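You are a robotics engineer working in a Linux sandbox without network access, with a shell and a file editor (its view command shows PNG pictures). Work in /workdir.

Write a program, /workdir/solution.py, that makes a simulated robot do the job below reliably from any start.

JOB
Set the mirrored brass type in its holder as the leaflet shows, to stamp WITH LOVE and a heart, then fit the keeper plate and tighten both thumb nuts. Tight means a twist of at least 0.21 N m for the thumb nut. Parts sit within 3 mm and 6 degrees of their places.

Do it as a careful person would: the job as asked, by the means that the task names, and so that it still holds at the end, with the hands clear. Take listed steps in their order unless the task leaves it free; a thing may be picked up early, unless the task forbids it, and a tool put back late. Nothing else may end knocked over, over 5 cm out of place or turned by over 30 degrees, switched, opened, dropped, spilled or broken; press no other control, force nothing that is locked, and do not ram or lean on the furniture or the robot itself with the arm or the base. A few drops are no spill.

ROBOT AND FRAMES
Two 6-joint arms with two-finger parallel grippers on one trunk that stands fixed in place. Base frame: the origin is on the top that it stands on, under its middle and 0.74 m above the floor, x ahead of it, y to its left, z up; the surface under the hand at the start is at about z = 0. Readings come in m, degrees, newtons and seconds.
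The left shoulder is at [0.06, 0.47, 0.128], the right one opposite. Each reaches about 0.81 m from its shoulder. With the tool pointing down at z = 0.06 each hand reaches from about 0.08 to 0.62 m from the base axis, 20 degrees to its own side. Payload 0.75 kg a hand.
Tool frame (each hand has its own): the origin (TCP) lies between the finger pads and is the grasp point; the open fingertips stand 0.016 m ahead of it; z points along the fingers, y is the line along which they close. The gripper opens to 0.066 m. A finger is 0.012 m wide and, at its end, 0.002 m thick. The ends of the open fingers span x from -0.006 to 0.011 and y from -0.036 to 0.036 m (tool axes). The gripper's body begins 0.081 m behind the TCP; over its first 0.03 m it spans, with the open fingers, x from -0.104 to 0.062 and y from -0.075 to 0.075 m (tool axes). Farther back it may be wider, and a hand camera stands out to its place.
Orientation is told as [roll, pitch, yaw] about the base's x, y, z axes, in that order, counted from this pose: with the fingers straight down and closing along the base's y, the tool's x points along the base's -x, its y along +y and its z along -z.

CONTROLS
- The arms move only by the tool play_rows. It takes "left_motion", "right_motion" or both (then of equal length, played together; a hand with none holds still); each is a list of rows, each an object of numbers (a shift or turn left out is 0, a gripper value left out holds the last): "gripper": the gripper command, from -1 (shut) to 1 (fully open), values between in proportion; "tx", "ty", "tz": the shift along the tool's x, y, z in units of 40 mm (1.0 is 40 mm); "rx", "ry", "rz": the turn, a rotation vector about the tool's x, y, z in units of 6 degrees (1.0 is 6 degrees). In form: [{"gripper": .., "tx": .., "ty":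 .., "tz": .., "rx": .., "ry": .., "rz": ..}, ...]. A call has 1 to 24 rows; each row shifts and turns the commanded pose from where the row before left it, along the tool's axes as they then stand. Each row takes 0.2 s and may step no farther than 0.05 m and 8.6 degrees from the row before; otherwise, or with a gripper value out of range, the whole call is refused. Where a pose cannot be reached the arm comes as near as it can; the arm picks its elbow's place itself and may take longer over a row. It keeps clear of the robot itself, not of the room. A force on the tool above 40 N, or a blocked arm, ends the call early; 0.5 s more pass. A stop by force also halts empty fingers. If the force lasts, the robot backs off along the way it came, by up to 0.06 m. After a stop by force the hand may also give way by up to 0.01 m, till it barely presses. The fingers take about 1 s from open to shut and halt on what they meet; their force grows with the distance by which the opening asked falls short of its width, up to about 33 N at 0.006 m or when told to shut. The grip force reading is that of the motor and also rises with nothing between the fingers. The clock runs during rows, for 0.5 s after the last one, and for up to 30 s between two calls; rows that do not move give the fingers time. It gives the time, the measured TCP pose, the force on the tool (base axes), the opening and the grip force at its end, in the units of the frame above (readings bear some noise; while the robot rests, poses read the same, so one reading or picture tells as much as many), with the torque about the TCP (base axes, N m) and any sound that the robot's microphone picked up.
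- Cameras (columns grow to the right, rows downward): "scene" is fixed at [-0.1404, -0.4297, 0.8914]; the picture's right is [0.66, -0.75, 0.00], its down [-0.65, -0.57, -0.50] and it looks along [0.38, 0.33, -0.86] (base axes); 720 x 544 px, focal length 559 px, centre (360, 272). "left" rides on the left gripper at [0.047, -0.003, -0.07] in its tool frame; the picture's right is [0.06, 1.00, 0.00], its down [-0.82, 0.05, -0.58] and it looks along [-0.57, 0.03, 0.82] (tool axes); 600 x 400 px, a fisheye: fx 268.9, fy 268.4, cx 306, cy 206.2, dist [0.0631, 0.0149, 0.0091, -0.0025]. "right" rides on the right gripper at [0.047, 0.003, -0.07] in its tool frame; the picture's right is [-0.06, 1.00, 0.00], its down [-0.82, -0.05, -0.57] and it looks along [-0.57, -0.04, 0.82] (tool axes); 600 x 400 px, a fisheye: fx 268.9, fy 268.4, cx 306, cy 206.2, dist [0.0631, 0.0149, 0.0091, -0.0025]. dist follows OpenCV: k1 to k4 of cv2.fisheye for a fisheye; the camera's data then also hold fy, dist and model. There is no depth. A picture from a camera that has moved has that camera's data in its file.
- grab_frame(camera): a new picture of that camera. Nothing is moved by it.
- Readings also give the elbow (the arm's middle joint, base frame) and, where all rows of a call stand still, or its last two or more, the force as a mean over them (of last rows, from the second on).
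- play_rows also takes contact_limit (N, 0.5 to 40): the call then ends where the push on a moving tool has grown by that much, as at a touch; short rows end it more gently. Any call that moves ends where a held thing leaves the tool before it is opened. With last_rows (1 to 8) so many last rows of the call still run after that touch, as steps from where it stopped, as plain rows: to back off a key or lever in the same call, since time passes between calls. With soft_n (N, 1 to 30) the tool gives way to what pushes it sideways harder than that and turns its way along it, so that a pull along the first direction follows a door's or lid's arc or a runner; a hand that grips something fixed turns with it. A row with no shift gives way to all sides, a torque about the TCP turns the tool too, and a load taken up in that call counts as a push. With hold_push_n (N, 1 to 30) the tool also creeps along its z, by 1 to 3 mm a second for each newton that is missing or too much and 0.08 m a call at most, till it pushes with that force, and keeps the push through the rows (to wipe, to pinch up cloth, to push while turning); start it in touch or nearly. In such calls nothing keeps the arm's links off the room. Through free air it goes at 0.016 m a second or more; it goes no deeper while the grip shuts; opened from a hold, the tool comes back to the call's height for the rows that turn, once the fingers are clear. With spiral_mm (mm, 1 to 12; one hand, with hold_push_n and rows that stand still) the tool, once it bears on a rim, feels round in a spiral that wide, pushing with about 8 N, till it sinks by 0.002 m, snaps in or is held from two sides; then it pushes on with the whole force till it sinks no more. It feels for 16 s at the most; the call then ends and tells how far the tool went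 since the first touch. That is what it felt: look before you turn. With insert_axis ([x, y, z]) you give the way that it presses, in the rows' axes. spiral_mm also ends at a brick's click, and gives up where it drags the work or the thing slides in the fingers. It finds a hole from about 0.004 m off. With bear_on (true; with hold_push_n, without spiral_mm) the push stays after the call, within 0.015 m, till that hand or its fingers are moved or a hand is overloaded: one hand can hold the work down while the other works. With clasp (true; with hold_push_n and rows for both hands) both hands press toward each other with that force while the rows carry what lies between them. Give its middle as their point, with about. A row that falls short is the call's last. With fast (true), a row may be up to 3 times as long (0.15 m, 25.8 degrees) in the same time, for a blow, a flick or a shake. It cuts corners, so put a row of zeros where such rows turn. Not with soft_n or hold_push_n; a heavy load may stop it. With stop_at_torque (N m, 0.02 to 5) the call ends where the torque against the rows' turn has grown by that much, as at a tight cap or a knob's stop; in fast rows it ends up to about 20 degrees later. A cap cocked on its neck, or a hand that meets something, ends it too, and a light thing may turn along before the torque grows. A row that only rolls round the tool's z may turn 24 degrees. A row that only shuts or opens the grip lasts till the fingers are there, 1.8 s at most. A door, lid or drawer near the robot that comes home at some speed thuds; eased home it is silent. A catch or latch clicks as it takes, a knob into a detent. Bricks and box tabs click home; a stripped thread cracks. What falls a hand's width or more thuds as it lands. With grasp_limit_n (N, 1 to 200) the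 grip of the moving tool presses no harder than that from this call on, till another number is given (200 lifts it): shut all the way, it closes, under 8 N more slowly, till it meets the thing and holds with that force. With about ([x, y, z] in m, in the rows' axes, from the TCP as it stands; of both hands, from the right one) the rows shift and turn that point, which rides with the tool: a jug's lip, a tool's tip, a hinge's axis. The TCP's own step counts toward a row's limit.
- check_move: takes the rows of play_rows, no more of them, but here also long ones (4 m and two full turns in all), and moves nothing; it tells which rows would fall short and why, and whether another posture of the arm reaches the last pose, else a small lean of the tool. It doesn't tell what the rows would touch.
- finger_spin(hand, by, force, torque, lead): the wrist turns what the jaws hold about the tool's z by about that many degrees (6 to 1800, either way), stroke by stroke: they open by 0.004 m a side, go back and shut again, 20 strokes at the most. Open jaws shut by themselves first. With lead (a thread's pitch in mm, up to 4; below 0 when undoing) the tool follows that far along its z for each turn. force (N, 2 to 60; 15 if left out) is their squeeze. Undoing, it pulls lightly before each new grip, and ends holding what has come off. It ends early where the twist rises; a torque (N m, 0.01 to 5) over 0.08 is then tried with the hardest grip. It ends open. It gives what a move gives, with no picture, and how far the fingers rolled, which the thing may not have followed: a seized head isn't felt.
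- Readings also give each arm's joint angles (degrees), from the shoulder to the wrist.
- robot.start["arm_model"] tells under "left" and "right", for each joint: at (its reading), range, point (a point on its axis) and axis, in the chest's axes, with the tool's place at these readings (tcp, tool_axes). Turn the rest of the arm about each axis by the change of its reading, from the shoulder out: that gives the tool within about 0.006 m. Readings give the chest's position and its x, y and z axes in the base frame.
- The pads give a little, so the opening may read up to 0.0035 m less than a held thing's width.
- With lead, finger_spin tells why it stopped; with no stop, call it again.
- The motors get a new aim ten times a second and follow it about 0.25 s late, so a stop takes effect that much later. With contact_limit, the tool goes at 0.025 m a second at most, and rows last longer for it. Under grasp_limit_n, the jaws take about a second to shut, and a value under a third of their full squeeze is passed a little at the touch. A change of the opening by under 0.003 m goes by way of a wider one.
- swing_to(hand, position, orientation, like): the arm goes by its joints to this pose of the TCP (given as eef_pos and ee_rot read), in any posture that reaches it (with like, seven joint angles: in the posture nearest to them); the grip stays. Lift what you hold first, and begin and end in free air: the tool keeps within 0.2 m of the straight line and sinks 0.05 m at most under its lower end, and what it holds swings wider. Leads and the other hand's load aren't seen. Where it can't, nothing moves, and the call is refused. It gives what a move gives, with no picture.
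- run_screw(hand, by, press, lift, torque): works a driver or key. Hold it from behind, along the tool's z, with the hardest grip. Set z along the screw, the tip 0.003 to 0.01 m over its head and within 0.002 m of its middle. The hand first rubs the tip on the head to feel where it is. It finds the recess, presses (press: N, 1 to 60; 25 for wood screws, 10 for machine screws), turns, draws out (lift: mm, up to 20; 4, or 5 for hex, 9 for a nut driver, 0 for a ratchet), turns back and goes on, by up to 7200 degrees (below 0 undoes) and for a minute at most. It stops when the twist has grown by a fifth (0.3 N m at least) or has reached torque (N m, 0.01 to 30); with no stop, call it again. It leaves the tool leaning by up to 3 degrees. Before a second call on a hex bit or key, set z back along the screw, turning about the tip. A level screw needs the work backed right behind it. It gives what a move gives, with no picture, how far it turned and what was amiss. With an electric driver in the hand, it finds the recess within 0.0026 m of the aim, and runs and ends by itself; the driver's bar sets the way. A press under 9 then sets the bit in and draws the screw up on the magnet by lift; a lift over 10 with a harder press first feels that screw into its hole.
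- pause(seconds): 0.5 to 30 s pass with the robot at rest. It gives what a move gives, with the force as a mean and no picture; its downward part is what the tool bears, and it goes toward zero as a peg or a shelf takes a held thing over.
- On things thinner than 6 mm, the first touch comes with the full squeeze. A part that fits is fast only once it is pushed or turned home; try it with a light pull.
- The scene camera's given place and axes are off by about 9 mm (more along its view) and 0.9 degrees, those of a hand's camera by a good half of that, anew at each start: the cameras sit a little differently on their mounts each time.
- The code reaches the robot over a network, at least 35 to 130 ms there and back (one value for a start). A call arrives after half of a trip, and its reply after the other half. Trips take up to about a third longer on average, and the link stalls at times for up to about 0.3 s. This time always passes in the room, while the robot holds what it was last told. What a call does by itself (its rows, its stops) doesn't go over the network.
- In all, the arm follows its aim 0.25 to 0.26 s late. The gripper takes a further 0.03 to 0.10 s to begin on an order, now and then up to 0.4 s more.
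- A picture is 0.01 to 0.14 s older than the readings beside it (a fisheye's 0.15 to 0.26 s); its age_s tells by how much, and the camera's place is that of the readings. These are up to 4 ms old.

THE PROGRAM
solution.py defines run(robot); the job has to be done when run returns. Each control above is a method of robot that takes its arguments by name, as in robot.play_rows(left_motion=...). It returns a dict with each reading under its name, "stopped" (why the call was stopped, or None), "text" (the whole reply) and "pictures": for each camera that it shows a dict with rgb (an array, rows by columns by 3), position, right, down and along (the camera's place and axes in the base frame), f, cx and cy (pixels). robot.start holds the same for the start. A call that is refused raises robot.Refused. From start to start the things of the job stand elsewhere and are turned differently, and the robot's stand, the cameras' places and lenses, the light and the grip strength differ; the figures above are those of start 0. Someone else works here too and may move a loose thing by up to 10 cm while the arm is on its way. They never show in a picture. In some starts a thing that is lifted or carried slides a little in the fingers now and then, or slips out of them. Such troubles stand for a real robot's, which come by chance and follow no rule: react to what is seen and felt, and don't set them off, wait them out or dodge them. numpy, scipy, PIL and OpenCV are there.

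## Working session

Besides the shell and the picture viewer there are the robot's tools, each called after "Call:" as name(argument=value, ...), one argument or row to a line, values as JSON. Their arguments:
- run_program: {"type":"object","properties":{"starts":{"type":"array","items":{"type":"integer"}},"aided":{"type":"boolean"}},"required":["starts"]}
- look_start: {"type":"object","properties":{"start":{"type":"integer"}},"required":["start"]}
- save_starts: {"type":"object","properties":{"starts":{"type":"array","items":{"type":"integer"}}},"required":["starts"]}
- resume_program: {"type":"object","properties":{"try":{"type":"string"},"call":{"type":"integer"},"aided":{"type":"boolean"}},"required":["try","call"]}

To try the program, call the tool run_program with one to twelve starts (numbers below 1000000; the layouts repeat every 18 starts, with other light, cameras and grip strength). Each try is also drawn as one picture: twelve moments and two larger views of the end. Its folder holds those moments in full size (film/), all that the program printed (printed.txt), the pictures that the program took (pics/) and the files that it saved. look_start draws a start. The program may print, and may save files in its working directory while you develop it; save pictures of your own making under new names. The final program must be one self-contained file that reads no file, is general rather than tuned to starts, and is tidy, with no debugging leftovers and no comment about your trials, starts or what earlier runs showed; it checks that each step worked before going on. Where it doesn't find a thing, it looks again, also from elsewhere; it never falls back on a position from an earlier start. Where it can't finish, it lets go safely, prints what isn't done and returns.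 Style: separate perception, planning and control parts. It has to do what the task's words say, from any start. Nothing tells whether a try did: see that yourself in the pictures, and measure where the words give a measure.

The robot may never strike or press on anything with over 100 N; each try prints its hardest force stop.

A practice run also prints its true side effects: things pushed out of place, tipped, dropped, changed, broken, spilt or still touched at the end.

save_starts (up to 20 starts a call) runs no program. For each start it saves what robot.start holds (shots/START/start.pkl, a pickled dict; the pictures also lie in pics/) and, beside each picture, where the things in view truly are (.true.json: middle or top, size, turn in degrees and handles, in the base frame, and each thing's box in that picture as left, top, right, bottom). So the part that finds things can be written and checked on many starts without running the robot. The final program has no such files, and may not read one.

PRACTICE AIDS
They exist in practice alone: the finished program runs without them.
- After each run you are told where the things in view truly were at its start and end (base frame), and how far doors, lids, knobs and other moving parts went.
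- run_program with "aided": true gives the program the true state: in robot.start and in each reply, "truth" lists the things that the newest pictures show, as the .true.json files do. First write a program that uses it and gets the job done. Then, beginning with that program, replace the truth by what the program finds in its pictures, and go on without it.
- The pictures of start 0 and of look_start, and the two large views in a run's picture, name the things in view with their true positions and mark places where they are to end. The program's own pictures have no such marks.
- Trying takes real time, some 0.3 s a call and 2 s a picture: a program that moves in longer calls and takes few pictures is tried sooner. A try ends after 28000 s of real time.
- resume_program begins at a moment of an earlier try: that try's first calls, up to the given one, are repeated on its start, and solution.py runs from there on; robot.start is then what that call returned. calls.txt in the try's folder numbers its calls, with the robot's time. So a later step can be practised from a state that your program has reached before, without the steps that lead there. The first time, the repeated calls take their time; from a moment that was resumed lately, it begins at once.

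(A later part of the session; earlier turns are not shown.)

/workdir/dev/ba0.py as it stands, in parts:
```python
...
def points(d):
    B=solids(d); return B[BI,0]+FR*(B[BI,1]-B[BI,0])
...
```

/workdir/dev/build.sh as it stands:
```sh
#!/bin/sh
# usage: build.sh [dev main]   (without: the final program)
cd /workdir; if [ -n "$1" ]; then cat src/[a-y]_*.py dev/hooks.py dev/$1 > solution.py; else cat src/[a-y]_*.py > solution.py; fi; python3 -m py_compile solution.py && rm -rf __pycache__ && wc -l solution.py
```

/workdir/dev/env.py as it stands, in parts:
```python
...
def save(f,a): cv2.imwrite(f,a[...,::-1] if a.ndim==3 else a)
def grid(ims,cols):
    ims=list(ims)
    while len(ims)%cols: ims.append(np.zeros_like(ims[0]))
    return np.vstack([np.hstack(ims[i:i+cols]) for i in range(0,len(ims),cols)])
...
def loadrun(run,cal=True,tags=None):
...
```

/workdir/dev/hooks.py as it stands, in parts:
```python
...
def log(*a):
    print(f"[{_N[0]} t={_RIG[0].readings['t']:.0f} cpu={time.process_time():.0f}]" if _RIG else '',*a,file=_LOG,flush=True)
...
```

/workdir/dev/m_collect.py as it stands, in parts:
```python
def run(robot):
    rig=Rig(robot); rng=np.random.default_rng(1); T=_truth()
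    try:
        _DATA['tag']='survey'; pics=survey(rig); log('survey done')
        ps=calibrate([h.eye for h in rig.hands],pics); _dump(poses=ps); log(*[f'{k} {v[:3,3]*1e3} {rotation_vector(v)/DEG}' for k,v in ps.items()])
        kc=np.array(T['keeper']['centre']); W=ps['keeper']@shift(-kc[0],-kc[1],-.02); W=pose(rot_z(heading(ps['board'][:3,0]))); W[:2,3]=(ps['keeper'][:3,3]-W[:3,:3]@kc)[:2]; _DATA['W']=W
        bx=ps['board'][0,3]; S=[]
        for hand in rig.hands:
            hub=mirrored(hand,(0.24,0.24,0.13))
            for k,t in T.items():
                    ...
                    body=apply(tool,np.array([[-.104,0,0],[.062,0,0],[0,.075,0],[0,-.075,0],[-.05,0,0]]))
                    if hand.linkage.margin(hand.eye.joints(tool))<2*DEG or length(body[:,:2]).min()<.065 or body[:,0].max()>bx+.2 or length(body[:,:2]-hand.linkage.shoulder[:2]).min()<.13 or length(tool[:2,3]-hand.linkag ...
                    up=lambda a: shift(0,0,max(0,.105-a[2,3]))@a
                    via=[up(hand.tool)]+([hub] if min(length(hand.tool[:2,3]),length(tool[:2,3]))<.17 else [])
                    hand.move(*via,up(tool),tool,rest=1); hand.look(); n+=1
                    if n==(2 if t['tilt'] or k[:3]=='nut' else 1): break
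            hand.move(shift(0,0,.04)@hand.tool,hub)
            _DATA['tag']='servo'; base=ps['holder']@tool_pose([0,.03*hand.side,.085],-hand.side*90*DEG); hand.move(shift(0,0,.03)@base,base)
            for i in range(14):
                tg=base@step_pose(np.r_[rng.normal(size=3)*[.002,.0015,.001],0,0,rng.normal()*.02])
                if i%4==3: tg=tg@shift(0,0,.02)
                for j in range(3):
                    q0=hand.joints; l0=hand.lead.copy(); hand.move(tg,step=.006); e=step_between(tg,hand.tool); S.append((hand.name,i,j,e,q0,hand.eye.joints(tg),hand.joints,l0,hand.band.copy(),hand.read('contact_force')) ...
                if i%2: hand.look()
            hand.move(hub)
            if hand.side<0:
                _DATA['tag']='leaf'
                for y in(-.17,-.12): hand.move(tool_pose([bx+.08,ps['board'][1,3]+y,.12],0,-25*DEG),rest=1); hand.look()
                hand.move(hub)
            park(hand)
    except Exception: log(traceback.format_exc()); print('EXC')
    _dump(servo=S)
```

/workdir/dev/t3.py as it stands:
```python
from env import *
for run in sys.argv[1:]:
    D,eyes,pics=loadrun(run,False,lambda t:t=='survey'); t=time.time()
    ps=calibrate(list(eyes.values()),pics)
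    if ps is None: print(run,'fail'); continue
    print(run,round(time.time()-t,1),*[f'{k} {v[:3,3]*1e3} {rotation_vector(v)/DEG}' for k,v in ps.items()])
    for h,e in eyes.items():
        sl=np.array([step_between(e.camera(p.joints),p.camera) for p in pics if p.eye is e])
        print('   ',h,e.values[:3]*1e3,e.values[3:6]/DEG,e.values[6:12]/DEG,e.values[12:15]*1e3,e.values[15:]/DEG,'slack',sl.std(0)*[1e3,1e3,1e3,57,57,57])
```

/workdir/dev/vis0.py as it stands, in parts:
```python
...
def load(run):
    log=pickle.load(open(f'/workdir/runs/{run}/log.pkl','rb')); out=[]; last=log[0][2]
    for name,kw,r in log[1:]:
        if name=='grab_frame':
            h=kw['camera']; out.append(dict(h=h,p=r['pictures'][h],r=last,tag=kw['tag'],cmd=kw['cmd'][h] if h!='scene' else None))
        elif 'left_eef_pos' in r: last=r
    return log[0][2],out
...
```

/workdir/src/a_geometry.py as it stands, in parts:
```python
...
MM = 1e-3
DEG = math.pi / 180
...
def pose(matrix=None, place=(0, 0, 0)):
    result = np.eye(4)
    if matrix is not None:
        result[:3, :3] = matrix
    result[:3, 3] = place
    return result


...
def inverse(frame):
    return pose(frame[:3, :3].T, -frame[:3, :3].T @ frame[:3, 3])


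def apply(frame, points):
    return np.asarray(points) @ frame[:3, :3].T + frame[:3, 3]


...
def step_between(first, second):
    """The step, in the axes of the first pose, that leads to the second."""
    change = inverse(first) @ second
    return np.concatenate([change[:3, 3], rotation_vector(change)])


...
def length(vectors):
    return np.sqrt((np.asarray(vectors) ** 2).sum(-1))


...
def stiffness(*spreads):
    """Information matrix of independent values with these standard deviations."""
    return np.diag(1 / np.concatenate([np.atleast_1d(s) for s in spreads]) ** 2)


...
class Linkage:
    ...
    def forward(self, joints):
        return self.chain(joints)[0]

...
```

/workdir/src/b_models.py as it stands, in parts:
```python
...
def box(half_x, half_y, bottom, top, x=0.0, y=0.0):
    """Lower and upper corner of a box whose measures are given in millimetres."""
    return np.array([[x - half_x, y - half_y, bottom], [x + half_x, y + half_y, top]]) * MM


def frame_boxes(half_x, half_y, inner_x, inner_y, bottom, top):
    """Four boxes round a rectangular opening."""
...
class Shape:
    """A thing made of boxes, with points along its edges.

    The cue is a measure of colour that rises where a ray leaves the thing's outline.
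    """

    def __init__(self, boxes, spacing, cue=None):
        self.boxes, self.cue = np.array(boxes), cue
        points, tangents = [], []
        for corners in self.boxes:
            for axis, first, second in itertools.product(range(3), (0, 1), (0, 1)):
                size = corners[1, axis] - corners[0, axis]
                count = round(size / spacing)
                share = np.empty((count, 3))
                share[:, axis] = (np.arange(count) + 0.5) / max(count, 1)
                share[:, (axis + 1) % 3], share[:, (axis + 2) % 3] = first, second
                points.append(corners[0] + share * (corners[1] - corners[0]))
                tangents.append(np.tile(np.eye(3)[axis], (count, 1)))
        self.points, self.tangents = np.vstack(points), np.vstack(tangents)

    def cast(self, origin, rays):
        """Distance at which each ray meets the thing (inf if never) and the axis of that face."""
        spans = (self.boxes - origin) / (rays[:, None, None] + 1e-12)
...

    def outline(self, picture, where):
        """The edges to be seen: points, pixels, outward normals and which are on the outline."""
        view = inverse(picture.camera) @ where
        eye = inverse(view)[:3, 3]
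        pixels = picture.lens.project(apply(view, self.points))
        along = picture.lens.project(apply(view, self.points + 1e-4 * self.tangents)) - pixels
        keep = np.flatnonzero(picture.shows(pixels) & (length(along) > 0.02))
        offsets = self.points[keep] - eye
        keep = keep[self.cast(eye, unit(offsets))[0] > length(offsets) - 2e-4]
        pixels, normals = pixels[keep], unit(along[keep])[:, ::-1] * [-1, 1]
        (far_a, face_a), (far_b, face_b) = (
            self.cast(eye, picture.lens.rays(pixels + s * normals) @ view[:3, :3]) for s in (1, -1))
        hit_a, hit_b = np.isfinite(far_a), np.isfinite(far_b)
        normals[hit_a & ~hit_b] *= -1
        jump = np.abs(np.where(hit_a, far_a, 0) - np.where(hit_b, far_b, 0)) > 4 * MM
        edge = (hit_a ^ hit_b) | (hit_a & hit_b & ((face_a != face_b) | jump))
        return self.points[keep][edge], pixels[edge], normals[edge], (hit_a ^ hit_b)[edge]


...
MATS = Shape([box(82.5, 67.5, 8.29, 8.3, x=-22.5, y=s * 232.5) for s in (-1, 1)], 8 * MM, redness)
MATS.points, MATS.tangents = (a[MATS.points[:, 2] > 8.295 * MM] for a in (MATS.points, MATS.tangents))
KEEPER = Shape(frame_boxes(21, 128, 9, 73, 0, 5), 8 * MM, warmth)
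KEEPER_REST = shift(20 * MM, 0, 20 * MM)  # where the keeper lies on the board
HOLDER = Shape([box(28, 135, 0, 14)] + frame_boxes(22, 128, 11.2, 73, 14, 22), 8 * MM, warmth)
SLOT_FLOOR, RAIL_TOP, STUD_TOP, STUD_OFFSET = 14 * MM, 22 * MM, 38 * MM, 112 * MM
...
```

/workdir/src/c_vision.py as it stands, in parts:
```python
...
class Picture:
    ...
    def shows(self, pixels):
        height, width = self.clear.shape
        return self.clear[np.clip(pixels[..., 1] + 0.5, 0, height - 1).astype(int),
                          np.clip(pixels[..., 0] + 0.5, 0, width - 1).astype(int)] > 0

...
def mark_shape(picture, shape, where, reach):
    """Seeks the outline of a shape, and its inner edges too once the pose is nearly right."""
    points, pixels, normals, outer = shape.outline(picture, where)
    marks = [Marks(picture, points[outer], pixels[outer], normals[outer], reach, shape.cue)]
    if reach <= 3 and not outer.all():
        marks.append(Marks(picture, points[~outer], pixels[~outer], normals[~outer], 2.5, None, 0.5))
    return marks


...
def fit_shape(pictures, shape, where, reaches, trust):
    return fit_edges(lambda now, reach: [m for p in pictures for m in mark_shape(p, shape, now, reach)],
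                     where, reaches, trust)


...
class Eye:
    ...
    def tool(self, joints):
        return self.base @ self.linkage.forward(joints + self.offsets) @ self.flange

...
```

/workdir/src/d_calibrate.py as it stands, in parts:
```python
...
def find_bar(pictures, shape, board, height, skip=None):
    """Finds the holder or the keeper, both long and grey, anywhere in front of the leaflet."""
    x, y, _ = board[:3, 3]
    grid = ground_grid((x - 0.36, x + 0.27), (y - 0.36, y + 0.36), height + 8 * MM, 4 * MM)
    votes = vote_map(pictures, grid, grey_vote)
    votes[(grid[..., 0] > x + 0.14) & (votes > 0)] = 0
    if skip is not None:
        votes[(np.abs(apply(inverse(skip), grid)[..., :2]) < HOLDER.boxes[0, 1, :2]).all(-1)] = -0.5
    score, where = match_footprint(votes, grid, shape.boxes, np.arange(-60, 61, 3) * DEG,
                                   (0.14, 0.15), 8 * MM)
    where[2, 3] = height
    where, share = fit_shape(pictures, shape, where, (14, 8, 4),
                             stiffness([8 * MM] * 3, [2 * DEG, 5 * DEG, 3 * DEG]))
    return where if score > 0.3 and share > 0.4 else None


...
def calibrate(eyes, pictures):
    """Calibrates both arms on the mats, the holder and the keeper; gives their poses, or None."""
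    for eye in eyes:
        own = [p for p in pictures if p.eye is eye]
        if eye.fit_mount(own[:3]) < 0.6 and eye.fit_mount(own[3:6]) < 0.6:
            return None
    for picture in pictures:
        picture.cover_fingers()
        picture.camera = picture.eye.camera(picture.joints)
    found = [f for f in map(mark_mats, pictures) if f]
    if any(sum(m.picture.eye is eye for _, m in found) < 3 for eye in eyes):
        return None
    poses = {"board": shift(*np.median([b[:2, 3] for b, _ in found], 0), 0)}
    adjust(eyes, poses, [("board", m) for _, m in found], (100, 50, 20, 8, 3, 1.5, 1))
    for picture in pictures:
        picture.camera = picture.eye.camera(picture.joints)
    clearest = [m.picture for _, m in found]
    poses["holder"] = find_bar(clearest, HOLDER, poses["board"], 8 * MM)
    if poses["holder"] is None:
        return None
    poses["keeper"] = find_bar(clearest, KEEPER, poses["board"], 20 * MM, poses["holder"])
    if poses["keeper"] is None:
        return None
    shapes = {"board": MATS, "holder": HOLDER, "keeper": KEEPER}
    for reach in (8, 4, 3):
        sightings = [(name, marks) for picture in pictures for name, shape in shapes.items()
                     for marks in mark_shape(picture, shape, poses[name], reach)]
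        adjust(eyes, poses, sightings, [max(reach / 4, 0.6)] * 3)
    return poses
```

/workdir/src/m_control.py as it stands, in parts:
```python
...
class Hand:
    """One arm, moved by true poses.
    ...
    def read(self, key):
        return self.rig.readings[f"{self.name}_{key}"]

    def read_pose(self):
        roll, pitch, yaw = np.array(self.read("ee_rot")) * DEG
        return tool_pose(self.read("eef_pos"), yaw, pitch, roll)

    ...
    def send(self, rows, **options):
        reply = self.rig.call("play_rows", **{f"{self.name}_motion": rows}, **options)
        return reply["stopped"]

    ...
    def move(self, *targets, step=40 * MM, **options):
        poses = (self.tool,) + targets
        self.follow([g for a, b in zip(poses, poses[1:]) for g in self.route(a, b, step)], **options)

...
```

```bash
cd /workdir/src; python3 - <<'E'
s=open('b_models.py').read()
s=s.replace("""    The cue is a measure of colour that rises where a ray leaves the thing's outline.
""","""    The cue is a measure of colour that rises where a ray leaves the thing's outline. Shiny
    sides mirror the table, so only the edges of upper faces serve for a fine fit.
""")
s=s.replace("points, tangents = [], []\n","points, tangents, upper = [], [], []\n")
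s=s.replace("""                tangents.append(np.tile(np.eye(3)[axis], (count, 1)))
        self.points, self.tangents = np.vstack(points), np.vstack(tangents)
""","""                tangents.append(np.tile(np.eye(3)[axis], (count, 1)))
                upper.append(share[:, 2] == 1)
        self.points, self.tangents = np.vstack(points), np.vstack(tangents)
        self.upper = np.concatenate(upper)
""")
s=s.replace("def outline(self, picture, where):","def outline(self, picture, where, upper_only):")
s=s.replace("keep = np.flatnonzero(picture.shows(pixels) & (length(along) > 0.02))","keep = np.flatnonzero(picture.shows(pixels) & (length(along) > 0.02) & (self.upper | (not upper_only)))")
s=s.replace("""MATS.points, MATS.tangents = (a[MATS.points[:, 2] > 8.295 * MM] for a in (MATS.points, MATS.tangents))
""","")
s=s.replace("HOLDER = Shape([box(28, 135, 0, 14)] + frame_boxes(22, 128, 11.2, 73, 14, 22), 8 * MM, warmth)","HOLDER = Shape([box(27.7, 134.8, 0, 13.3)] + frame_boxes(22, 128.1, 11.8, 73.4, 13.3, 21.7), 8 * MM, warmth)")
open('b_models.py','w').write(s)
s=open('c_vision.py').read()
s=s.replace("shape.outline(picture, where)","shape.outline(picture, where, reach <= 3 or shape is MATS)")
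open('c_vision.py','w').write(s)
s=open('d_calibrate.py').read()
s=s.replace("for reach in (8, 4, 3):","for reach in (6, 3, 3):").replace("(14, 8, 4),","(14, 8, 4, 3),")
open('d_calibrate.py','w').write(s)
E
cd ../dev; python3 t3.py 006_start{1,2,4,6,9,15} | tr -s ' ' | grep board; sed -i 's/rig=Rig(robot); rng/S=[]; rig=Rig(robot); rng/' m_collect.py; ./build.sh m_collect.py
```

```text
006_start1 2.4 board [317.42 10.64 -0. ] [-0. -0. -0.33] holder [150.84 -16.32 5.35] [ 0.6 -3.97 -18.33] keeper [337.44 10.34 19.41] [-0.06 0.51 -0.3 ]
006_start2 2.2 board [266.7 53.08 -0. ] [-0. 0. 0.67] holder [198.5 52.29 7.96] [0.05 0.29 0.7 ] keeper [286.76 53.2 19.57] [-0.16 0.69 0.67]
006_start4 2.3 board [272.15 12.04 0. ] [ 0. -0. 0.28] holder [150.39 -17.23 8.03] [ 0.55 -10.02 -7.4 ] keeper [292.1 11.86 19.76] [-0.02 0.44 0.3 ]
006_start6 2.3 board [274.96 -37.21 0. ] [-0. 0. -0.36] holder [206.66 -36.71 7.9 ] [ 0.17 0.67 -0.31] keeper [295. -37.46 19.47] [ 0.02 0.54 -0.31]
006_start9 2.3 board [266. 59.92 0. ] [ 0. 0. -0.04] holder [197.65 60.02 7.9 ] [-0. 0.42 0.01] keeper [285.98 59.73 19.97] [-0.08 0.47 -0.03]
006_start15 2.4 board [331.03 -35.05 0. ] [-0. 0. 1.47] holder [167.68 -96.81 0.32] [-0. 1.19 -1.32] keeper [348.93 -35.3 18.84] [0.15 0.31 1.03]
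876 solution.py
```

Call:
run_program(
  starts=[2,9],
)

```text
start 2: the program ran to its end; ended at 236 s after 192 calls; force stops 0; side effects: none; picture: runs/007_start2/film.png
truly, at the start (base frame, m): steel type holder middle [0.204, 0.052, 0.027], turned -90.0 degrees; letter w type block middle [0.094, 0.346, 0.017], turned -170.0 degrees; letter i type block middle [0.123, -0.264, 0.007], turned -173.0 degrees; letter t type block middle [0.368, -0.129, 0.025], turned -109.0 degrees; letter h type block middle [0.129, 0.05, 0.007], turned 26.0 degrees; blank type block middle [0.262, 0.345, 0.021], turned 152.0 degrees; letter l type block middle [0.143, -0.195, 0.017], turned -97.0 degrees; letter o type block middle [0.117, 0.108, 0.017], turned 36.0 degrees; letter v type block middle [0.248, -0.28, 0.007], turned -69.0 degrees; letter e type block middle [0.203, -0.248, 0.025], turned -134.0 degrees; heart type block middle [0.154, 0.229, 0.025], turned 0.0 degrees; black keeper plate middle [0.292, 0.052, 0.023], turned -90.0 degrees; thumb nut middle [0.329, 0.358, 0.015], turned -118.0 degrees; thumb nut middle [0.384, -0.054, 0.015], turned -55.0 degrees; letter s type block middle [0.301, 0.252, 0.025], turned -90.0 degrees; type board middle [0.272, 0.052, 0.01], turned -90.0 degrees
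truly, at the end (base frame, m): steel type holder middle [0.204, 0.052, 0.027], turned -90.0 degrees; letter w type block middle [0.094, 0.346, 0.017], turned -170.0 degrees; letter i type block middle [0.123, -0.264, 0.007], turned -173.0 degrees; letter t type block middle [0.368, -0.129, 0.025], turned -109.0 degrees; letter h type block middle [0.129, 0.05, 0.007], turned 26.0 degrees; blank type block middle [0.262, 0.345, 0.021], turned 152.0 degrees; letter l type block middle [0.143, -0.195, 0.017], turned -97.0 degrees; letter o type block middle [0.117, 0.108, 0.017], turned 36.0 degrees; letter v type block middle [0.248, -0.28, 0.007], turned -69.0 degrees; letter e type block middle [0.203, -0.248, 0.025], turned -134.0 degrees; heart type block middle [0.154, 0.229, 0.025], turned 0.0 degrees; black keeper plate middle [0.292, 0.052, 0.023], turned -90.0 degrees; thumb nut middle [0.329, 0.358, 0.015], turned -118.0 degrees; thumb nut middle [0.384, -0.054, 0.015], turned -55.0 degrees; letter a type block middle [0.191, 0.282, 0.025], turned -90.0 degrees; letter n type block middle [0.246, 0.252, 0.025], turned -90.0 degrees

start 9: the program ran to its end; ended at 219 s after 192 calls; force stops 0; side effects: none; picture: runs/007_start9/film.png
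truly, at the start (base frame, m): steel type holder middle [0.202, 0.06, 0.027], turned -90.0 degrees; letter w type block middle [0.384, 0.115, 0.025], turned -97.0 degrees; letter i type block middle [0.388, 0.068, 0.025], turned -83.0 degrees; letter t type block middle [0.232, -0.189, 0.025], turned 159.0 degrees; letter h type block middle [0.424, 0.045, 0.009], turned 105.0 degrees; blank type block middle [0.335, 0.049, 0.021], turned -86.0 degrees; letter l type block middle [0.117, -0.196, 0.009], turned 89.0 degrees; letter o type block middle [0.209, 0.419, 0.017], turned 63.0 degrees; letter v type block middle [0.207, -0.288, 0.017], turned -77.0 degrees; letter e type block middle [0.116, 0.054, 0.017], turned 89.0 degrees; heart type block middle [0.367, 0.399, 0.017], turned 68.0 degrees; black keeper plate middle [0.29, 0.06, 0.023], turned -90.0 degrees; thumb nut middle [0.075, 0.247, 0.007], turned 102.0 degrees; thumb nut middle [0.356, -0.025, 0.015], turned 113.0 degrees; letter s type block middle [0.3, 0.26, 0.025], turned -90.0 degrees; letter n type block middle [0.245, 0.26, 0.025], turned -90.0 degrees
truly, at the end (base frame, m): steel type holder middle [0.202, 0.06, 0.027], turned -90.0 degrees; letter w type block middle [0.384, 0.115, 0.025], turned -97.0 degrees; letter i type block middle [0.388, 0.068, 0.025], turned -83.0 degrees; letter t type block middle [0.232, -0.189, 0.025], turned 159.0 degrees; letter h type block middle [0.424, 0.045, 0.009], turned 105.0 degrees; blank type block middle [0.335, 0.049, 0.021], turned -86.0 degrees; letter l type block middle [0.117, -0.196, 0.009], turned 89.0 degrees; letter v type block middle [0.207, -0.288, 0.017], turned -77.0 degrees; letter e type block middle [0.116, 0.054,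 0.017], turned 89.0 degrees; heart type block middle [0.367, 0.399, 0.017], turned 68.0 degrees; black keeper plate middle [0.29, 0.06, 0.023], turned -90.0 degrees; thumb nut middle [0.075, 0.247, 0.007], turned 102.0 degrees; thumb nut middle [0.362, -0.082, 0.015], turned 115.0 degrees; letter a type block middle [0.19, 0.29, 0.025], turned -90.0 degrees; letter n type block middle [0.245, 0.26, 0.025], turned -90.0 degrees; letter s type block middle [0.3, 0.26, 0.025], turned -90.0 degrees
```

```bash
cd /workdir/dev; cat ../runs/007_start*/log.txt | cut -c1-300; cat > t5.py <<'E'
from env import *
for run in sys.argv[1:]:
    D=pickle.load(open(f'/workdir/runs/{run}/dump.pkl','rb')); S=D['servo']
    for h in('left','right'):
        for j in range(3):
            E=np.array([s[3] for s in S if s[0]==h and s[2]==j])*[1e3,1e3,1e3,57.3,57.3,57.3]; print(run,h,j,'rms',np.sqrt((E**2).mean(0)),'max',np.abs(E).max(0))
        print('band',[s for s in S if s[0]==h][-1][8]/DEG)
for s in S[:24]: print(s[1],s[2],s[3][:3]*1e3,'want',(s[5]-s[4])/DEG,'got',(s[6]-s[4])/DEG,'lead',s[7]/DEG)
E
python3 t5.py 007_start2 007_start9 | tr -s ' '
```

```text
[47 t=53 cpu=1] survey done
[47 t=53 cpu=4] board [266.86  53.03  -0.  ] [0.  0.  0.6] holder [198.69  52.33   8.02] [0.06 0.19 0.64] keeper [286.82  53.12  19.79] [-0.11  0.93  0.62]
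[47 t=53 cpu=1] survey done
[47 t=53 cpu=3] board [265.52  60.04  -0.  ] [ 0.    0.   -0.04] holder [197.13  60.14   7.87] [-0.05  0.43  0.01] keeper [285.5   59.9   19.94] [-0.    0.48  0.  ]
007_start2 left 0 rms [1.28 0.9 1.1 0.18 0.33 0.19] max [3.16 2.34 2.55 0.29 0.52 0.39]
007_start2 left 1 rms [0.62 0.58 0.79 0.16 0.17 0.25] max [1.07 1.1 2.02 0.31 0.38 0.47]
007_start2 left 2 rms [0.79 0.48 0.81 0.12 0.28 0.19] max [2.64 1.02 1.66 0.24 0.76 0.52]
band [0.25 0.6 0.42 0.1 0.1 0.27]
007_start2 right 0 rms [1.18 1.1 1.25 0.23 0.23 0.24] max [2.04 3. 3.45 0.43 0.43 0.54]
007_start2 right 1 rms [0.86 0.77 1.33 0.16 0.2 0.22] max [1.61 1.3 3.31 0.4 0.37 0.42]
007_start2 right 2 rms [0.83 0.79 1.15 0.17 0.26 0.16] max [1.79 1.57 2.57 0.38 0.49 0.34]
band [0.26 0.79 0.35 0.1 0.1 0.37]
007_start9 left 0 rms [0.91 0.84 0.68 0.12 0.22 0.26] max [1.62 2.02 1.18 0.22 0.51 0.48]
007_start9 left 1 rms [0.72 0.73 0.85 0.13 0.23 0.2 ] max [1.53 1.51 1.91 0.25 0.45 0.41]
007_start9 left 2 rms [0.95 0.73 0.98 0.09 0.33 0.33] max [1.65 1.66 2.17 0.15 0.75 0.82]
band [0.25 0.61 0.36 0.1 0.1 0.32]
007_start9 right 0 rms [1.32 0.83 1.17 0.13 0.26 0.2 ] max [3.24 1.95 2.34 0.22 0.47 0.43]
007_start9 right 1 rms [0.93 0.76 1.44 0.18 0.23 0.2 ] max [1.45 1.39 3.78 0.33 0.46 0.41]
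007_start9 right 2 rms [1.1 0.69 1.32 0.18 0.32 0.19] max [3.08 1.4 3.95 0.43 0.79 0.33]
band [0.35 0.74 0.29 0.1 0.11 0.18]
0 0 [-0.98 0.1 -0.23] want [-0.35 0.21 -0.78 -0.18 0.51 -0.41] got [-0.29 0.35 -1.04 -0.38 0.62 -0.43] lead [-0.3 0.7 0.6 0.3 -0.22 0.3 ]
0 1 [-0.45 0.89 -1.68] want [-0.06 -0.15 0.26 0.2 -0.11 0.02] got [-0.02 -0.34 0.2 0.33 -0.19 -0.05] lead [-0.3 0.7 -0.56 -0.27 0.2 -0.3 ]
0 2 [ 1.65 -1. 1.66] want [-0.04 0.19 0.06 -0.13 0.08 0.07] got [-0.15 0.44 0.04 -0.02 0.61 -0.52] lead [-0.3 -0.67 0.57 0.25 -0.19 -0.25]
1 0 [-1.38 1.22 -0.9 ] want [ 0.29 -0.9 1.19 -0.11 -1.04 -1.22] got [ 0.53 -0.88 0.98 -0.4 -1.19 -1.35] lead [-0.3 0.63 0.57 -0.25 0.11 0.27]
1 1 [ 0.5 0.78 -0.84] want [-0.24 -0.02 0.21 0.29 0.15 0.13] got [-0.22 -0.23 0.34 0.52 0.05 -0.22] lead [ 0.26 -0.64 0.57 -0.25 -0.1 -0.28]
1 2 [-1.41 0.1 -2.17] want [-0.02 0.21 -0.13 -0.23 0.1 0.34] got [ 0. 0.13 -0.46 -0.38 0.23 0.16] lead [-0.27 -0.41 0.57 0.22 0.1 -0.06]
2 0 [0.11 1.56 0.47] want [ 0.23 0.76 -0.74 0.16 0.25 2.17] got [ 0.41 0.92 -0.87 0.23 0.31 2.43] lead [-0.27 0.65 -0.52 -0.19 0.1 0.28]
2 1 [-0.45 0.45 -0.3 ] want [-0.18 -0.16 0.13 -0.07 -0.06 -0.27] got [-0.22 -0.05 -0.1 0.1 0.11 -0.15] lead [ 0.24 0.65 -0.52 0.18 0.1 0.28]
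2 2 [ 0.05 -0.33 0.3 ] want [ 0.04 -0.12 0.23 -0.17 -0.17 -0.11] got [-0.02 -0.12 0.3 -0.13 -0.23 -0.08] lead [-0.23 -0.65 0.52 0.08 -0.1 -0.28]
3 0 [ 0.36 -0.92 -0.43] want [ 0.01 1.49 2.11 -0.05 -3.61 2.93] got [-0.03 1.22 2.42 -0.18 -3.86 2.53] lead [ 0.23 -0.65 0.52 -0.18 -0.1 -0.2 ]
3 1 [-0.94 1.21 -0.35] want [ 0.04 0.27 -0.31 0.13 0.25 0.4 ] got [ 0.07 0.59 -0.86 0.31 0.68 0.26] lead [ 0.23 0.69 0.52 0. -0.1 0.34]
3 2 [-0.36 -1.66 -0.32] want [-0.03 -0.32 0.55 -0.18 -0.44 0.14] got [-0.15 -0.68 1.02 -0.45 -1.04 0.12] lead [ 0.23 0.69 -0.44 0.18 0.1 0.34]
4 0 [ 1.04 -0.3 0.11] want [-0.11 -1.32 -2.34 0.28 4.16 -2.57] got [-0.13 -1.45 -2.13 0.35 4.16 -2.25] lead [-0.22 -0.64 0.37 -0.14 -0.1 0.22]
4 1 [0.15 0.5 0.51] want [ 0.02 0.13 -0.21 -0.07 0. -0.32] got [-0.02 0.32 -0.39 0.19 0.23 -0.58] lead [-0.22 -0.64 -0.4 0.13 0.1 -0.39]
4 2 [-0.48 0. -0.01] want [ 0.04 -0.19 0.17 -0.25 -0.23 0.26] got [ 0.04 -0.04 -0.04 -0.29 -0.04 0.54] lead [ 0.22 0.61 -0.4 -0.06 -0.1 -0.39]
5 0 [ 0.23 -0.54 -0.92] want [ 0.11 -0.04 0.12 0.03 -0.19 -2.01] got [ 0.13 -0.17 0.12 -0.15 -0.05 -1.62] lead [ 0.22 -0.61 0.4 -0.13 -0.1 0.34]
5 1 [0.56 0.01 1.3 ] want [-0.02 0.13 0. 0.18 -0.14 -0.39] got [-0.03 0.17 0.22 0.26 -0.33 -0.85] lead [ 0.22 -0.61 0.4 0.02 -0.1 -0.4 ]
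5 2 [ 0.78 -0.2 0.91] want [ 0.01 -0.04 -0.21 -0.08 0.19 0.45] got [-0.11 0.07 -0.18 0.2 0.35 0.43] lead [-0.2 0.6 0.18 0.13 -0.1 -0.4 ]
6 0 [-0.95 -0.34 -0.07] want [ 0.09 -0.49 0.25 -0.28 -0.07 2.63] got [ 0.08 -0.34 0.01 -0.47 0.06 2.86] lead [-0.1 -0.62 -0.4 -0.07 0.1 0.41]
6 1 [0.4 0.26 0.19] want [ 0.01 -0.15 0.24 0.19 -0.13 -0.23] got [-0. -0.36 0.58 0.33 -0.55 -0.25] lead [ 0.22 -0.62 0.4 -0.13 0.04 0.41]
6 2 [ 0.87 -0.29 0.64] want [ 0.01 0.21 -0.34 -0.14 0.42 0.02] got [-0.02 0.33 -0.39 -0.06 0.74 -0.27] lead [ 0.22 -0.62 0.4 0.11 -0.1 -0.39]
7 0 [-1.06 -0.31 0.26] want [ 0.25 1.45 2.2 -0.09 -4.03 -1.25] got [ 0.26 1.5 2.17 -0.3 -4.25 -1.25] lead [ 0.22 0.6 -0.39 -0.11 0.1 -0.11]
7 1 [ 1.53 -0.03 0.14] want [-0. -0.06 0.03 0.21 0.22 -0. ] got [ 0.04 -0.02 0.01 0.27 0.67 -0.16] lead [ 0.22 0.6 0.4 -0.11 -0.1 -0.41]
7 2 [ 0.53 0.58 -0.53] want [-0.04 -0.04 0.02 -0.06 -0.45 0.16] got [ 0.01 -0.13 0.05 0.05 -0.38 0.38] lead [ 0.18 -0.6 0.39 0.1 0.1 -0.25]
```

```bash
cd /workdir/dev; cat > t6.py <<'E'
from env import *
R=[]
for run in ('007_start2','007_start9'):
    D,eyes,P=loadrun(run,True,lambda t:t=='servo'); S=D['servo']
    for h in eyes:
        E=[]
        for p in P:
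            if p.hand==h:
                w,sh=fit_shape([p],HOLDER,D['poses']['holder'],(4,3,3),stiffness([2*MM]*3,[.5*DEG]*3)); c=pose(None,apply(inverse(w),eyes[h].tool(p.joints)[:3,3])*[0,1,0]+[0,0,.022])
                E.append(np.r_[step_between(D['poses']['holder']@c,w@c)*[1e3,1e3,1e3,57,57,57],sh])
        print(run,h,'mean',np.mean(E,0),'std',np.std(E,0))
    for a,b in zip(S,S[1:]):
        if a[0]==b[0]: R.append(np.array([b[5]-b[4],b[6]-b[4],b[7],a[8]])/DEG)
R=np.array(R); small=np.abs(R[:,0]).max(1)<1.5
for j in range(6):
    w,g,l,b=R[small,:,j].T; mv=np.abs(w)>Hand.STILL[j]/DEG; s=np.sign(w)
    same=mv&(s*l>.8*b); rev=mv&(s*l<-.8*b); dc=w+s*b-l
    print(j,'still',(~mv).sum(),g[~mv].std().round(3),'same',same.sum(),((g-w)*s)[same].mean().round(3),(g-w)[same].std().round(3),'rev',rev.sum(),'band',((dc-g)*s/2)[rev].mean().round(3),((dc-g)*s)[rev].std().round(3),'used',b[rev].mean().round(2))
E
python3 t6.py | tr -s ' '
```

```text
007_start2 left mean [ 0.06 -0.63 -0.23 -0.18 0.5 -0.01 0.82] std [0.18 0.18 0.23 0.13 0.05 0.05 0.01]
007_start2 right mean [ 0.39 0.33 0.12 -0.1 0.09 -0.15 0.78] std [0.16 0.4 0.15 0.04 0.07 0.03 0.04]
007_start9 left mean [ 0.21 -0.51 0.39 -0.14 0.3 -0.15 0.85] std [0.26 0.22 0.17 0.06 0.09 0.14 0.03]
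007_start9 right mean [ 0.36 0.23 -0.05 0.11 0.03 -0.15 0.86] std [0.35 0.36 0.33 0.08 0.06 0.04 0.05]
0 still 13 0.127 same 59 0.026 0.085 rev 55 band 0.271 0.103 used 0.26
1 still 14 0.116 same 50 0.056 0.14 rev 61 band 0.673 0.201 used 0.67
2 still 15 0.163 same 48 0.111 0.242 rev 59 band 0.36 0.259 used 0.39
3 still 48 0.117 same 22 0.056 0.145 rev 46 band 0.096 0.14 used 0.15
4 still 23 0.2 same 31 0.128 0.196 rev 72 band 0.043 0.255 used 0.13
5 still 55 0.188 same 27 0.147 0.27 rev 26 band 0.322 0.2 used 0.32
```

```bash
cd /workdir/dev; python3 - <<'E'
s=open('m_collect.py').read()
a=s.index("            for i in range(14):"); b=s.index("            hand.move(hub)\n            if hand.side<0")
s=s[:a]+"""            if hand.side>0:
                qc=hand.joints+hand.lead
                def stepq(tag,*dqs):
                    nonlocal qc
                    rows=[]
                    for dq in dqs:
                        q2=qc+np.array(dq)*DEG; st=step_between(hand.linkage.forward(qc),hand.linkage.forward(q2))/([.04]*3+[6*DEG]*3); qc=q2
                        rows.append(dict(zip(("tx","ty","tz","rx","ry","rz"),map(float,st))))
                    hand.send(rows); S.append((tag,qc.copy(),hand.joints,hand.read('joint angles'),hand.read_pose()))
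                I=np.eye(6); Z=np.zeros(6)
                stepq('centre',-hand.lead/DEG,Z)
                for i in range(3): stepq('zero',Z)
                for i in range(6): stepq('tiny',I[0]*.01*(-1)**i)
                for j,d,n in((3,.1,6),(4,.1,6),(0,.08,8)):
                    for sg,m in((1,n),(-1,2*n),(1,n)):
                        for i in range(m): stepq(f'q{j}{sg:+d}',I[j]*d*sg,Z)
                for i in range(6): stepq('sh',I[1]*.4*(-1)**i,Z)
                hand.lead[:]=0
"""+s[b:]
open('m_collect.py','w').write(s)
E
./build.sh m_collect.py
```

```text
888 solution.py
```

Call:
run_program(
  starts=[1,6,15,16],
)

```text
start 1: the program ran to its end; ended at 210 s after 184 calls; force stops 0; side effects: none; picture: runs/008_start1/film.png
truly, at the start (base frame, m): steel type holder middle [0.152, -0.018, 0.024], turned 72.0 degrees; letter w type block middle [0.166, 0.195, 0.017], turned 163.0 degrees; letter i type block middle [0.294, -0.067, 0.025], turned 29.0 degrees; letter t type block middle [0.245, -0.347, 0.017], turned 135.0 degrees; letter h type block middle [0.292, -0.001, 0.025], turned 149.0 degrees; blank type block middle [0.405, 0.094, 0.021], turned -153.0 degrees; letter l type block middle [0.32, -0.236, 0.025], turned -4.0 degrees; letter o type block middle [0.239, 0.368, 0.017], turned 124.0 degrees; letter v type block middle [0.173, -0.344, 0.017], turned -11.0 degrees; letter e type block middle [0.255, 0.003, 0.025], turned -83.0 degrees; heart type block middle [0.267, 0.314, 0.025], turned 78.0 degrees; black keeper plate middle [0.34, 0.01, 0.023], turned -90.0 degrees; thumb nut middle [0.45, 0.015, 0.009], turned 94.0 degrees; thumb nut middle [0.255, 0.098, 0.015], turned 25.0 degrees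; type board middle [0.32, 0.01, 0.01], turned -90.0 degrees; letter n type block middle [0.295, 0.21, 0.025], turned -90.0 degrees
truly, at the end (base frame, m): steel type holder middle [0.152, -0.018, 0.024], turned 72.0 degrees; letter w type block middle [0.166, 0.195, 0.017], turned 163.0 degrees; letter i type block middle [0.294, -0.067, 0.025], turned 29.0 degrees; letter t type block middle [0.245, -0.347, 0.017], turned 135.0 degrees; letter h type block middle [0.292, -0.001, 0.025], turned 149.0 degrees; blank type block middle [0.405, 0.094, 0.021], turned -153.0 degrees; letter l type block middle [0.32, -0.236, 0.025], turned -4.0 degrees; letter o type block middle [0.239, 0.368, 0.017], turned 124.0 degrees; letter v type block middle [0.173, -0.344, 0.017], turned -11.0 degrees; letter e type block middle [0.255, 0.003, 0.025], turned -83.0 degrees; heart type block middle [0.267, 0.314, 0.025], turned 78.0 degrees; black keeper plate middle [0.34, 0.01, 0.023], turned -90.0 degrees; thumb nut middle [0.45, 0.015, 0.009], turned 94.0 degrees; thumb nut middle [0.255, 0.098, 0.015], turned 25.0 degrees; letter a type block middle [0.24, 0.24, 0.025], turned -90.0 degrees; letter n type block middle [0.295, 0.21, 0.025], turned -90.0 degrees

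start 6: the program ran to its end; ended at 217 s after 190 calls; force stops 0; side effects: none; picture: runs/008_start6/film.png
truly, at the start (base frame, m): steel type holder middle [0.202, -0.04, 0.027], turned -90.0 degrees; letter w type block middle [0.22, 0.303, 0.009], turned -15.0 degrees; letter i type block middle [0.353, -0.159, 0.025], turned -133.0 degrees; letter t type block middle [0.413, -0.245, 0.007], turned 157.0 degrees; letter h type block middle [0.342, -0.266, 0.025], turned -75.0 degrees; blank type block middle [0.198, 0.296, 0.007], turned -97.0 degrees; letter l type block middle [0.002, -0.141, 0.017], turned 41.0 degrees; letter o type block middle [0.079, 0.234, 0.017], turned 75.0 degrees; letter v type block middle [0.124, -0.357, 0.007], turned -169.0 degrees; letter e type block middle [0.104, -0.086, 0.017], turned -110.0 degrees; heart type block middle [0.344, 0.25, 0.025], turned -78.0 degrees; black keeper plate middle [0.29, -0.04, 0.023], turned -90.0 degrees; thumb nut middle [0.102, 0.138, 0.007], turned -154.0 degrees; thumb nut middle [0.268, -0.413, 0.007], turned 113.0 degrees; type board middle [0.27, -0.04, 0.01], turned -90.0 degrees; letter s type block middle [0.3, 0.16, 0.025], turned -90.0 degrees
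truly, at the end (base frame, m): steel type holder middle [0.202, -0.04, 0.027], turned -90.0 degrees; letter w type block middle [0.22, 0.303, 0.009], turned -15.0 degrees; letter i type block middle [0.353, -0.159, 0.025], turned -133.0 degrees; letter t type block middle [0.413, -0.245, 0.007], turned 157.0 degrees; letter h type block middle [0.342, -0.266, 0.025], turned -75.0 degrees; blank type block middle [0.198, 0.296, 0.007], turned -97.0 degrees; letter l type block middle [0.002, -0.141, 0.017], turned 41.0 degrees; letter o type block middle [0.079, 0.234, 0.017], turned 75.0 degrees; letter v type block middle [0.124, -0.357, 0.007], turned -169.0 degrees; letter e type block middle [0.104, -0.086, 0.017], turned -110.0 degrees; heart type block middle [0.344, 0.25, 0.025], turned -78.0 degrees; black keeper plate middle [0.29, -0.04, 0.023], turned -90.0 degrees; thumb nut middle [0.102, 0.138, 0.007], turned -154.0 degrees; thumb nut middle [0.268, -0.413, 0.007], turned 113.0 degrees; letter a type block middle [0.19, 0.19, 0.025], turned -90.0 degrees; letter n type block middle [0.245, 0.16, 0.025], turned -90.0 degrees

start 15: the program ran to its end; ended at 227 s after 196 calls; force stops 0; side effects: none; picture: runs/008_start15/film.png
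truly, at the start (base frame, m): steel type holder middle [0.162, -0.099, 0.019], turned 88.0 degrees; letter w type block middle [0.234, 0.233, 0.025], turned -115.0 degrees; letter i type block middle [0.27, -0.093, 0.025], turned -63.0 degrees; letter t type block middle [0.465, -0.175, 0.007], turned -174.0 degrees; letter h type block middle [0.347, -0.329, 0.015], turned 13.0 degrees; blank type block middle [0.47, 0.056, 0.007], turned 31.0 degrees; letter l type block middle [0.426, -0.122, 0.025], turned 134.0 degrees; letter o type block middle [0.467, -0.02, 0.007], turned 139.0 degrees; letter v type block middle [0.258, -0.134, 0.025], turned 30.0 degrees; letter e type block middle [0.396, -0.002, 0.025], turned -154.0 degrees; heart type block middle [0.334, 0.312, 0.017], turned -167.0 degrees; black keeper plate middle [0.343, -0.039, 0.023], turned -90.0 degrees; thumb nut middle [0.417, 0.197, 0.015], turned -171.0 degrees; thumb nut middle [0.255, -0.031, 0.015], turned -134.0 degrees; letter s type block middle [0.352, 0.161, 0.025], turned -89.0 degrees; letter n type block middle [0.297, 0.16, 0.025], turned -89.0 degrees
truly, at the end (base frame, m): steel type holder middle [0.162, -0.099, 0.019], turned 88.0 degrees; letter w type block middle [0.234, 0.233, 0.025], turned -115.0 degrees; letter i type block middle [0.27, -0.093, 0.025], turned -63.0 degrees; letter t type block middle [0.465, -0.175, 0.007], turned -177.0 degrees; letter h type block middle [0.404, -0.316, 0.015], turned 5.0 degrees; blank type block middle [0.47, 0.056, 0.007], turned 31.0 degrees; letter l type block middle [0.426, -0.122, 0.025], turned 134.0 degrees; letter o type block middle [0.467, -0.02, 0.007], turned 139.0 degrees; letter v type block middle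 [0.258, -0.134, 0.025], turned 30.0 degrees; letter e type block middle [0.396, -0.002, 0.025], turned -154.0 degrees; heart type block middle [0.334, 0.312, 0.017], turned -167.0 degrees; black keeper plate middle [0.343, -0.039, 0.023], turned -90.0 degrees; thumb nut middle [0.417, 0.197, 0.015], turned -171.0 degrees; thumb nut middle [0.255, -0.031, 0.015], turned -134.0 degrees; letter a type block middle [0.241, 0.19, 0.025], turned -89.0 degrees; letter n type block middle [0.297, 0.16, 0.025], turned -89.0 degrees

start 16: the program ran to its end; ended at 219 s after 188 calls; force stops 0; side effects: none; picture: runs/008_start16/film.png
truly, at the start (base frame, m): steel type holder middle [0.202, 0.01, 0.027], turned -90.0 degrees; letter w type block middle [0.334, 0.17, 0.025], turned -123.0 degrees; letter i type block middle [0.419, 0.017, 0.007], turned -168.0 degrees; letter t type block middle [0.298, -0.359, 0.017], turned -68.0 degrees; letter h type block middle [0.374, -0.05, 0.025], turned 28.0 degrees; blank type block middle [0.338, 0.038, 0.021], turned -68.0 degrees; letter l type block middle [0.414, -0.221, 0.009], turned 85.0 degrees; letter o type block middle [0.093, 0.052, 0.017], turned 121.0 degrees; letter v type block middle [0.34, -0.27, 0.025], turned -56.0 degrees; letter e type block middle [0.161, -0.216, 0.025], turned -124.0 degrees; heart type block middle [0.108, 0.071, 0.007], turned -11.0 degrees; black keeper plate middle [0.29, 0.01, 0.023], turned -90.0 degrees; thumb nut middle [0.369, 0.33, 0.009], turned 106.0 degrees; thumb nut middle [0.011, -0.108, 0.007], turned 137.0 degrees; type board middle [0.27, 0.01, 0.01], turned -90.0 degrees; type leaflet middle [0.538, -0.036, 0.133], turned -93.0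 degrees
truly, at the end (base frame, m): steel type holder middle [0.202, 0.01, 0.027], turned -90.0 degrees; letter w type block middle [0.334, 0.17, 0.025], turned -123.0 degrees; letter i type block middle [0.419, 0.017, 0.007], turned -168.0 degrees; letter t type block middle [0.298, -0.359, 0.017], turned -68.0 degrees; letter h type block middle [0.374, -0.05, 0.025], turned 28.0 degrees; blank type block middle [0.338, 0.038, 0.021], turned -68.0 degrees; letter l type block middle [0.414, -0.221, 0.009], turned 85.0 degrees; letter o type block middle [0.093, 0.052, 0.017], turned 121.0 degrees; letter v type block middle [0.34, -0.27, 0.025], turned -56.0 degrees; letter e type block middle [0.161, -0.216, 0.025], turned -124.0 degrees; heart type block middle [0.108, 0.071, 0.007], turned -11.0 degrees; black keeper plate middle [0.29, 0.01, 0.023], turned -90.0 degrees; thumb nut middle [0.369, 0.33, 0.009], turned 106.0 degrees; thumb nut middle [0.011, -0.108, 0.007], turned 137.0 degrees; letter a type block middle [0.19, 0.24, 0.025], turned -90.0 degrees; letter n type block middle [0.245, 0.21, 0.025], turned -90.0 degrees
```

```bash
cd /workdir/dev
cat > t7.py <<'E'
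from env import *
import itertools
for run in ('008_start1','008_start16'):
    D=pickle.load(open(f'/workdir/runs/{run}/dump.pkl','rb')); S=D['servo']; c0,q0=S[0][1],S[0][2]; print(run)
    for tag,G in itertools.groupby(S,lambda s:s[0]):
        G=list(G); dq=np.array([g[2]-q0 for g in G])/DEG; dc=np.array([g[1]-c0 for g in G])/DEG
        if tag[0]=='q':
            j=int(tag[1]); print(tag,'lead',(dc-dq)[:,j],'others std',np.delete(dq,j,1).std(0))
        elif tag!='centre':
            print(tag,*[d for d in dq[:,[0,1,2,3,4]].T]); 
E
python3 t7.py | tr -s ' '
```

```text
008_start1
zero [-0. 0.01 -0.01] [ 0.01 -0.07 -0.05] [-0.04 0.01 0.01] [-0. 0.05 0.05] [ 0.03 -0.08 -0.09]
tiny [-0. 0. 0. 0.01 0.08 0.09] [-0.04 -0.02 -0.01 0. -0.06 -0.04] [-0.04 -0.09 -0.14 -0.19 -0.21 -0.25] [0.05 0.05 0.05 0.05 0. 0. ] [-0.06 -0.03 0.02 0.05 0.04 0.07]
q3+1 lead [ 0.1 0.2 0.34 -0.03 -0.02 0.08] others std [0.01 0.03 0.05 0.25 0.04]
q3-1 lead [-0.02 -0.12 -0.22 -0.32 -0.28 -0.28 0.08 -0.02 -0.12 -0.13 -0.23 -0.33] others std [0.05 0.04 0.06 0.14 0.03]
q3+1 lead [-0.23 -0.13 -0.03 0.07 0.17 0.27] others std [0.01 0. 0.01 0.01 0.01]
q4+1 lead [0.21 0.32 0.31 0.52 0.16 0.26] others std [0.01 0.02 0.05 0.06 0.05]
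q4-1 lead [ 0.09 -0.02 -0.26 0.24 0.14 0.04 -0.08 -0.19 0.26 0.05 0.07 0.01] others std [0.01 0.02 0.03 0.03 0.02]
q4+1 lead [0.2 0.33 0.43 0.45 0.67 0.19] others std [0.01 0.02 0.11 0.07 0.02]
q0+1 lead [-0.17 -0.11 -0.05 -0.13 -0.05 0.02 -0.06 0.01] others std [0.02 0.08 0.04 0.07 0.04]
q0-1 lead [-0.08 -0.17 -0.21 -0.3 -0.39 -0.47 -0.55 -0.64 -0.63 -0.71 -0.69 -0.72 -0.72 -0.71 -0.68 -0.72] others std [0.03 0.06 0.06 0.07 0.05]
q0+1 lead [-0.63 -0.55 -0.47 -0.39 -0.31 -0.23 -0.15 -0.14] others std [0.01 0.01 0.02 0.05 0.09]
sh [0.15 0.17 0.16 0.17 0.2 0.17] [-0.1 -0.14 -0.14 -0.1 -0.11 -0.08] [-0.41 -0.32 -0.29 -0.35 -0.3 -0.37] [ 0.01 -0.08 0.1 0.06 -0.18 -0.09] [-0.16 -0.4 -0.29 -0.35 -0.4 0.04]
008_start16
zero [-0.03 -0.01 -0. ] [-0. -0.05 -0.05] [-0.02 0.03 0. ] [0.1 0.07 0.07] [-0.01 -0.11 -0.07]
tiny [-0.01 -0.03 -0.02 0. 0.01 0.01] [-0.04 0. -0. -0.05 -0.03 -0.02] [-0.04 -0.11 -0.14 -0.09 -0.13 -0.17] [0.07 0.07 0.07 0.04 0.04 0.04] [-0.05 -0.02 0.02 -0.08 -0.05 -0.03]
q3+1 lead [ 0.06 0.19 0.29 0.39 -0.29 -0.19] others std [0.05 0.02 0.08 0.06 0.04]
q3-1 lead [-0.26 -0.36 -0.12 -0.22 -0.32 -0.42 -0.26 -0.36 -0.46 -0.53 -0.18 -0.31] others std [0.01 0.03 0.08 0.13 0.06]
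q3+1 lead [-0.18 -0.08 -0.02 0.08 0.21 0.31] others std [0.01 0.02 0.06 0.08 0.02]
q4+1 lead [-0.28 -0.28 -0.19 -0.09 -0.17 -0.09] others std [0.01 0.01 0.02 0.17 0.02]
q4-1 lead [-0.2 -0.32 -0.45 -0.57 -0.66 -0.24 -0.32 -0.42 -0.26 -0.21 -0.32 -0.43] others std [0.02 0.02 0.04 0.11 0.02]
q4+1 lead [-0.15 -0.03 0.08 0.31 0.07 0.15] others std [0.01 0.02 0.08 0.01 0.01]
q0+1 lead [-0.14 -0.06 -0.11 -0.04 -0.09 -0.08 -0.06 -0.12] others std [0.02 0.04 0. 0.14 0.02]
q0-1 lead [-0.21 -0.29 -0.41 -0.49 -0.57 -0.66 -0.69 -0.6 -0.52 -0.5 -0.57 -0.64 -0.58 -0.59 -0.67 -0.52] others std [0.02 0.05 0.04 0.15 0.05]
q0+1 lead [-0.42 -0.3 -0.23 -0.15 -0.07 -0.06 -0.04 -0.15] others std [0.02 0.03 0.03 0.06 0.02]
sh [0.17 0.17 0.17 0.2 0.18 0.2 ] [-0.14 -0.14 -0.18 -0.14 -0.12 -0.12] [-0.68 -0.68 -0.57 -0.65 -0.67 -0.68] [0.1 0.1 0.14 0.06 0.1 0.1 ] [ 0.06 0.06 -0.22 0.26 0.05 0.05]
```

```bash
cd /workdir/dev; cat > t8.py <<'E'
from env import *
ims=[]
for run in ('007_start2','007_start9','008_start1','008_start6','008_start15','008_start16'):
    D,eyes,P=loadrun(run,True,lambda t:t=='leaf'); ims.append(P[0].rgb[::-1,::-1])
save('/tmp/a.png',grid(ims,3))
E
python3 t8.py
```

```text
(no output)
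```

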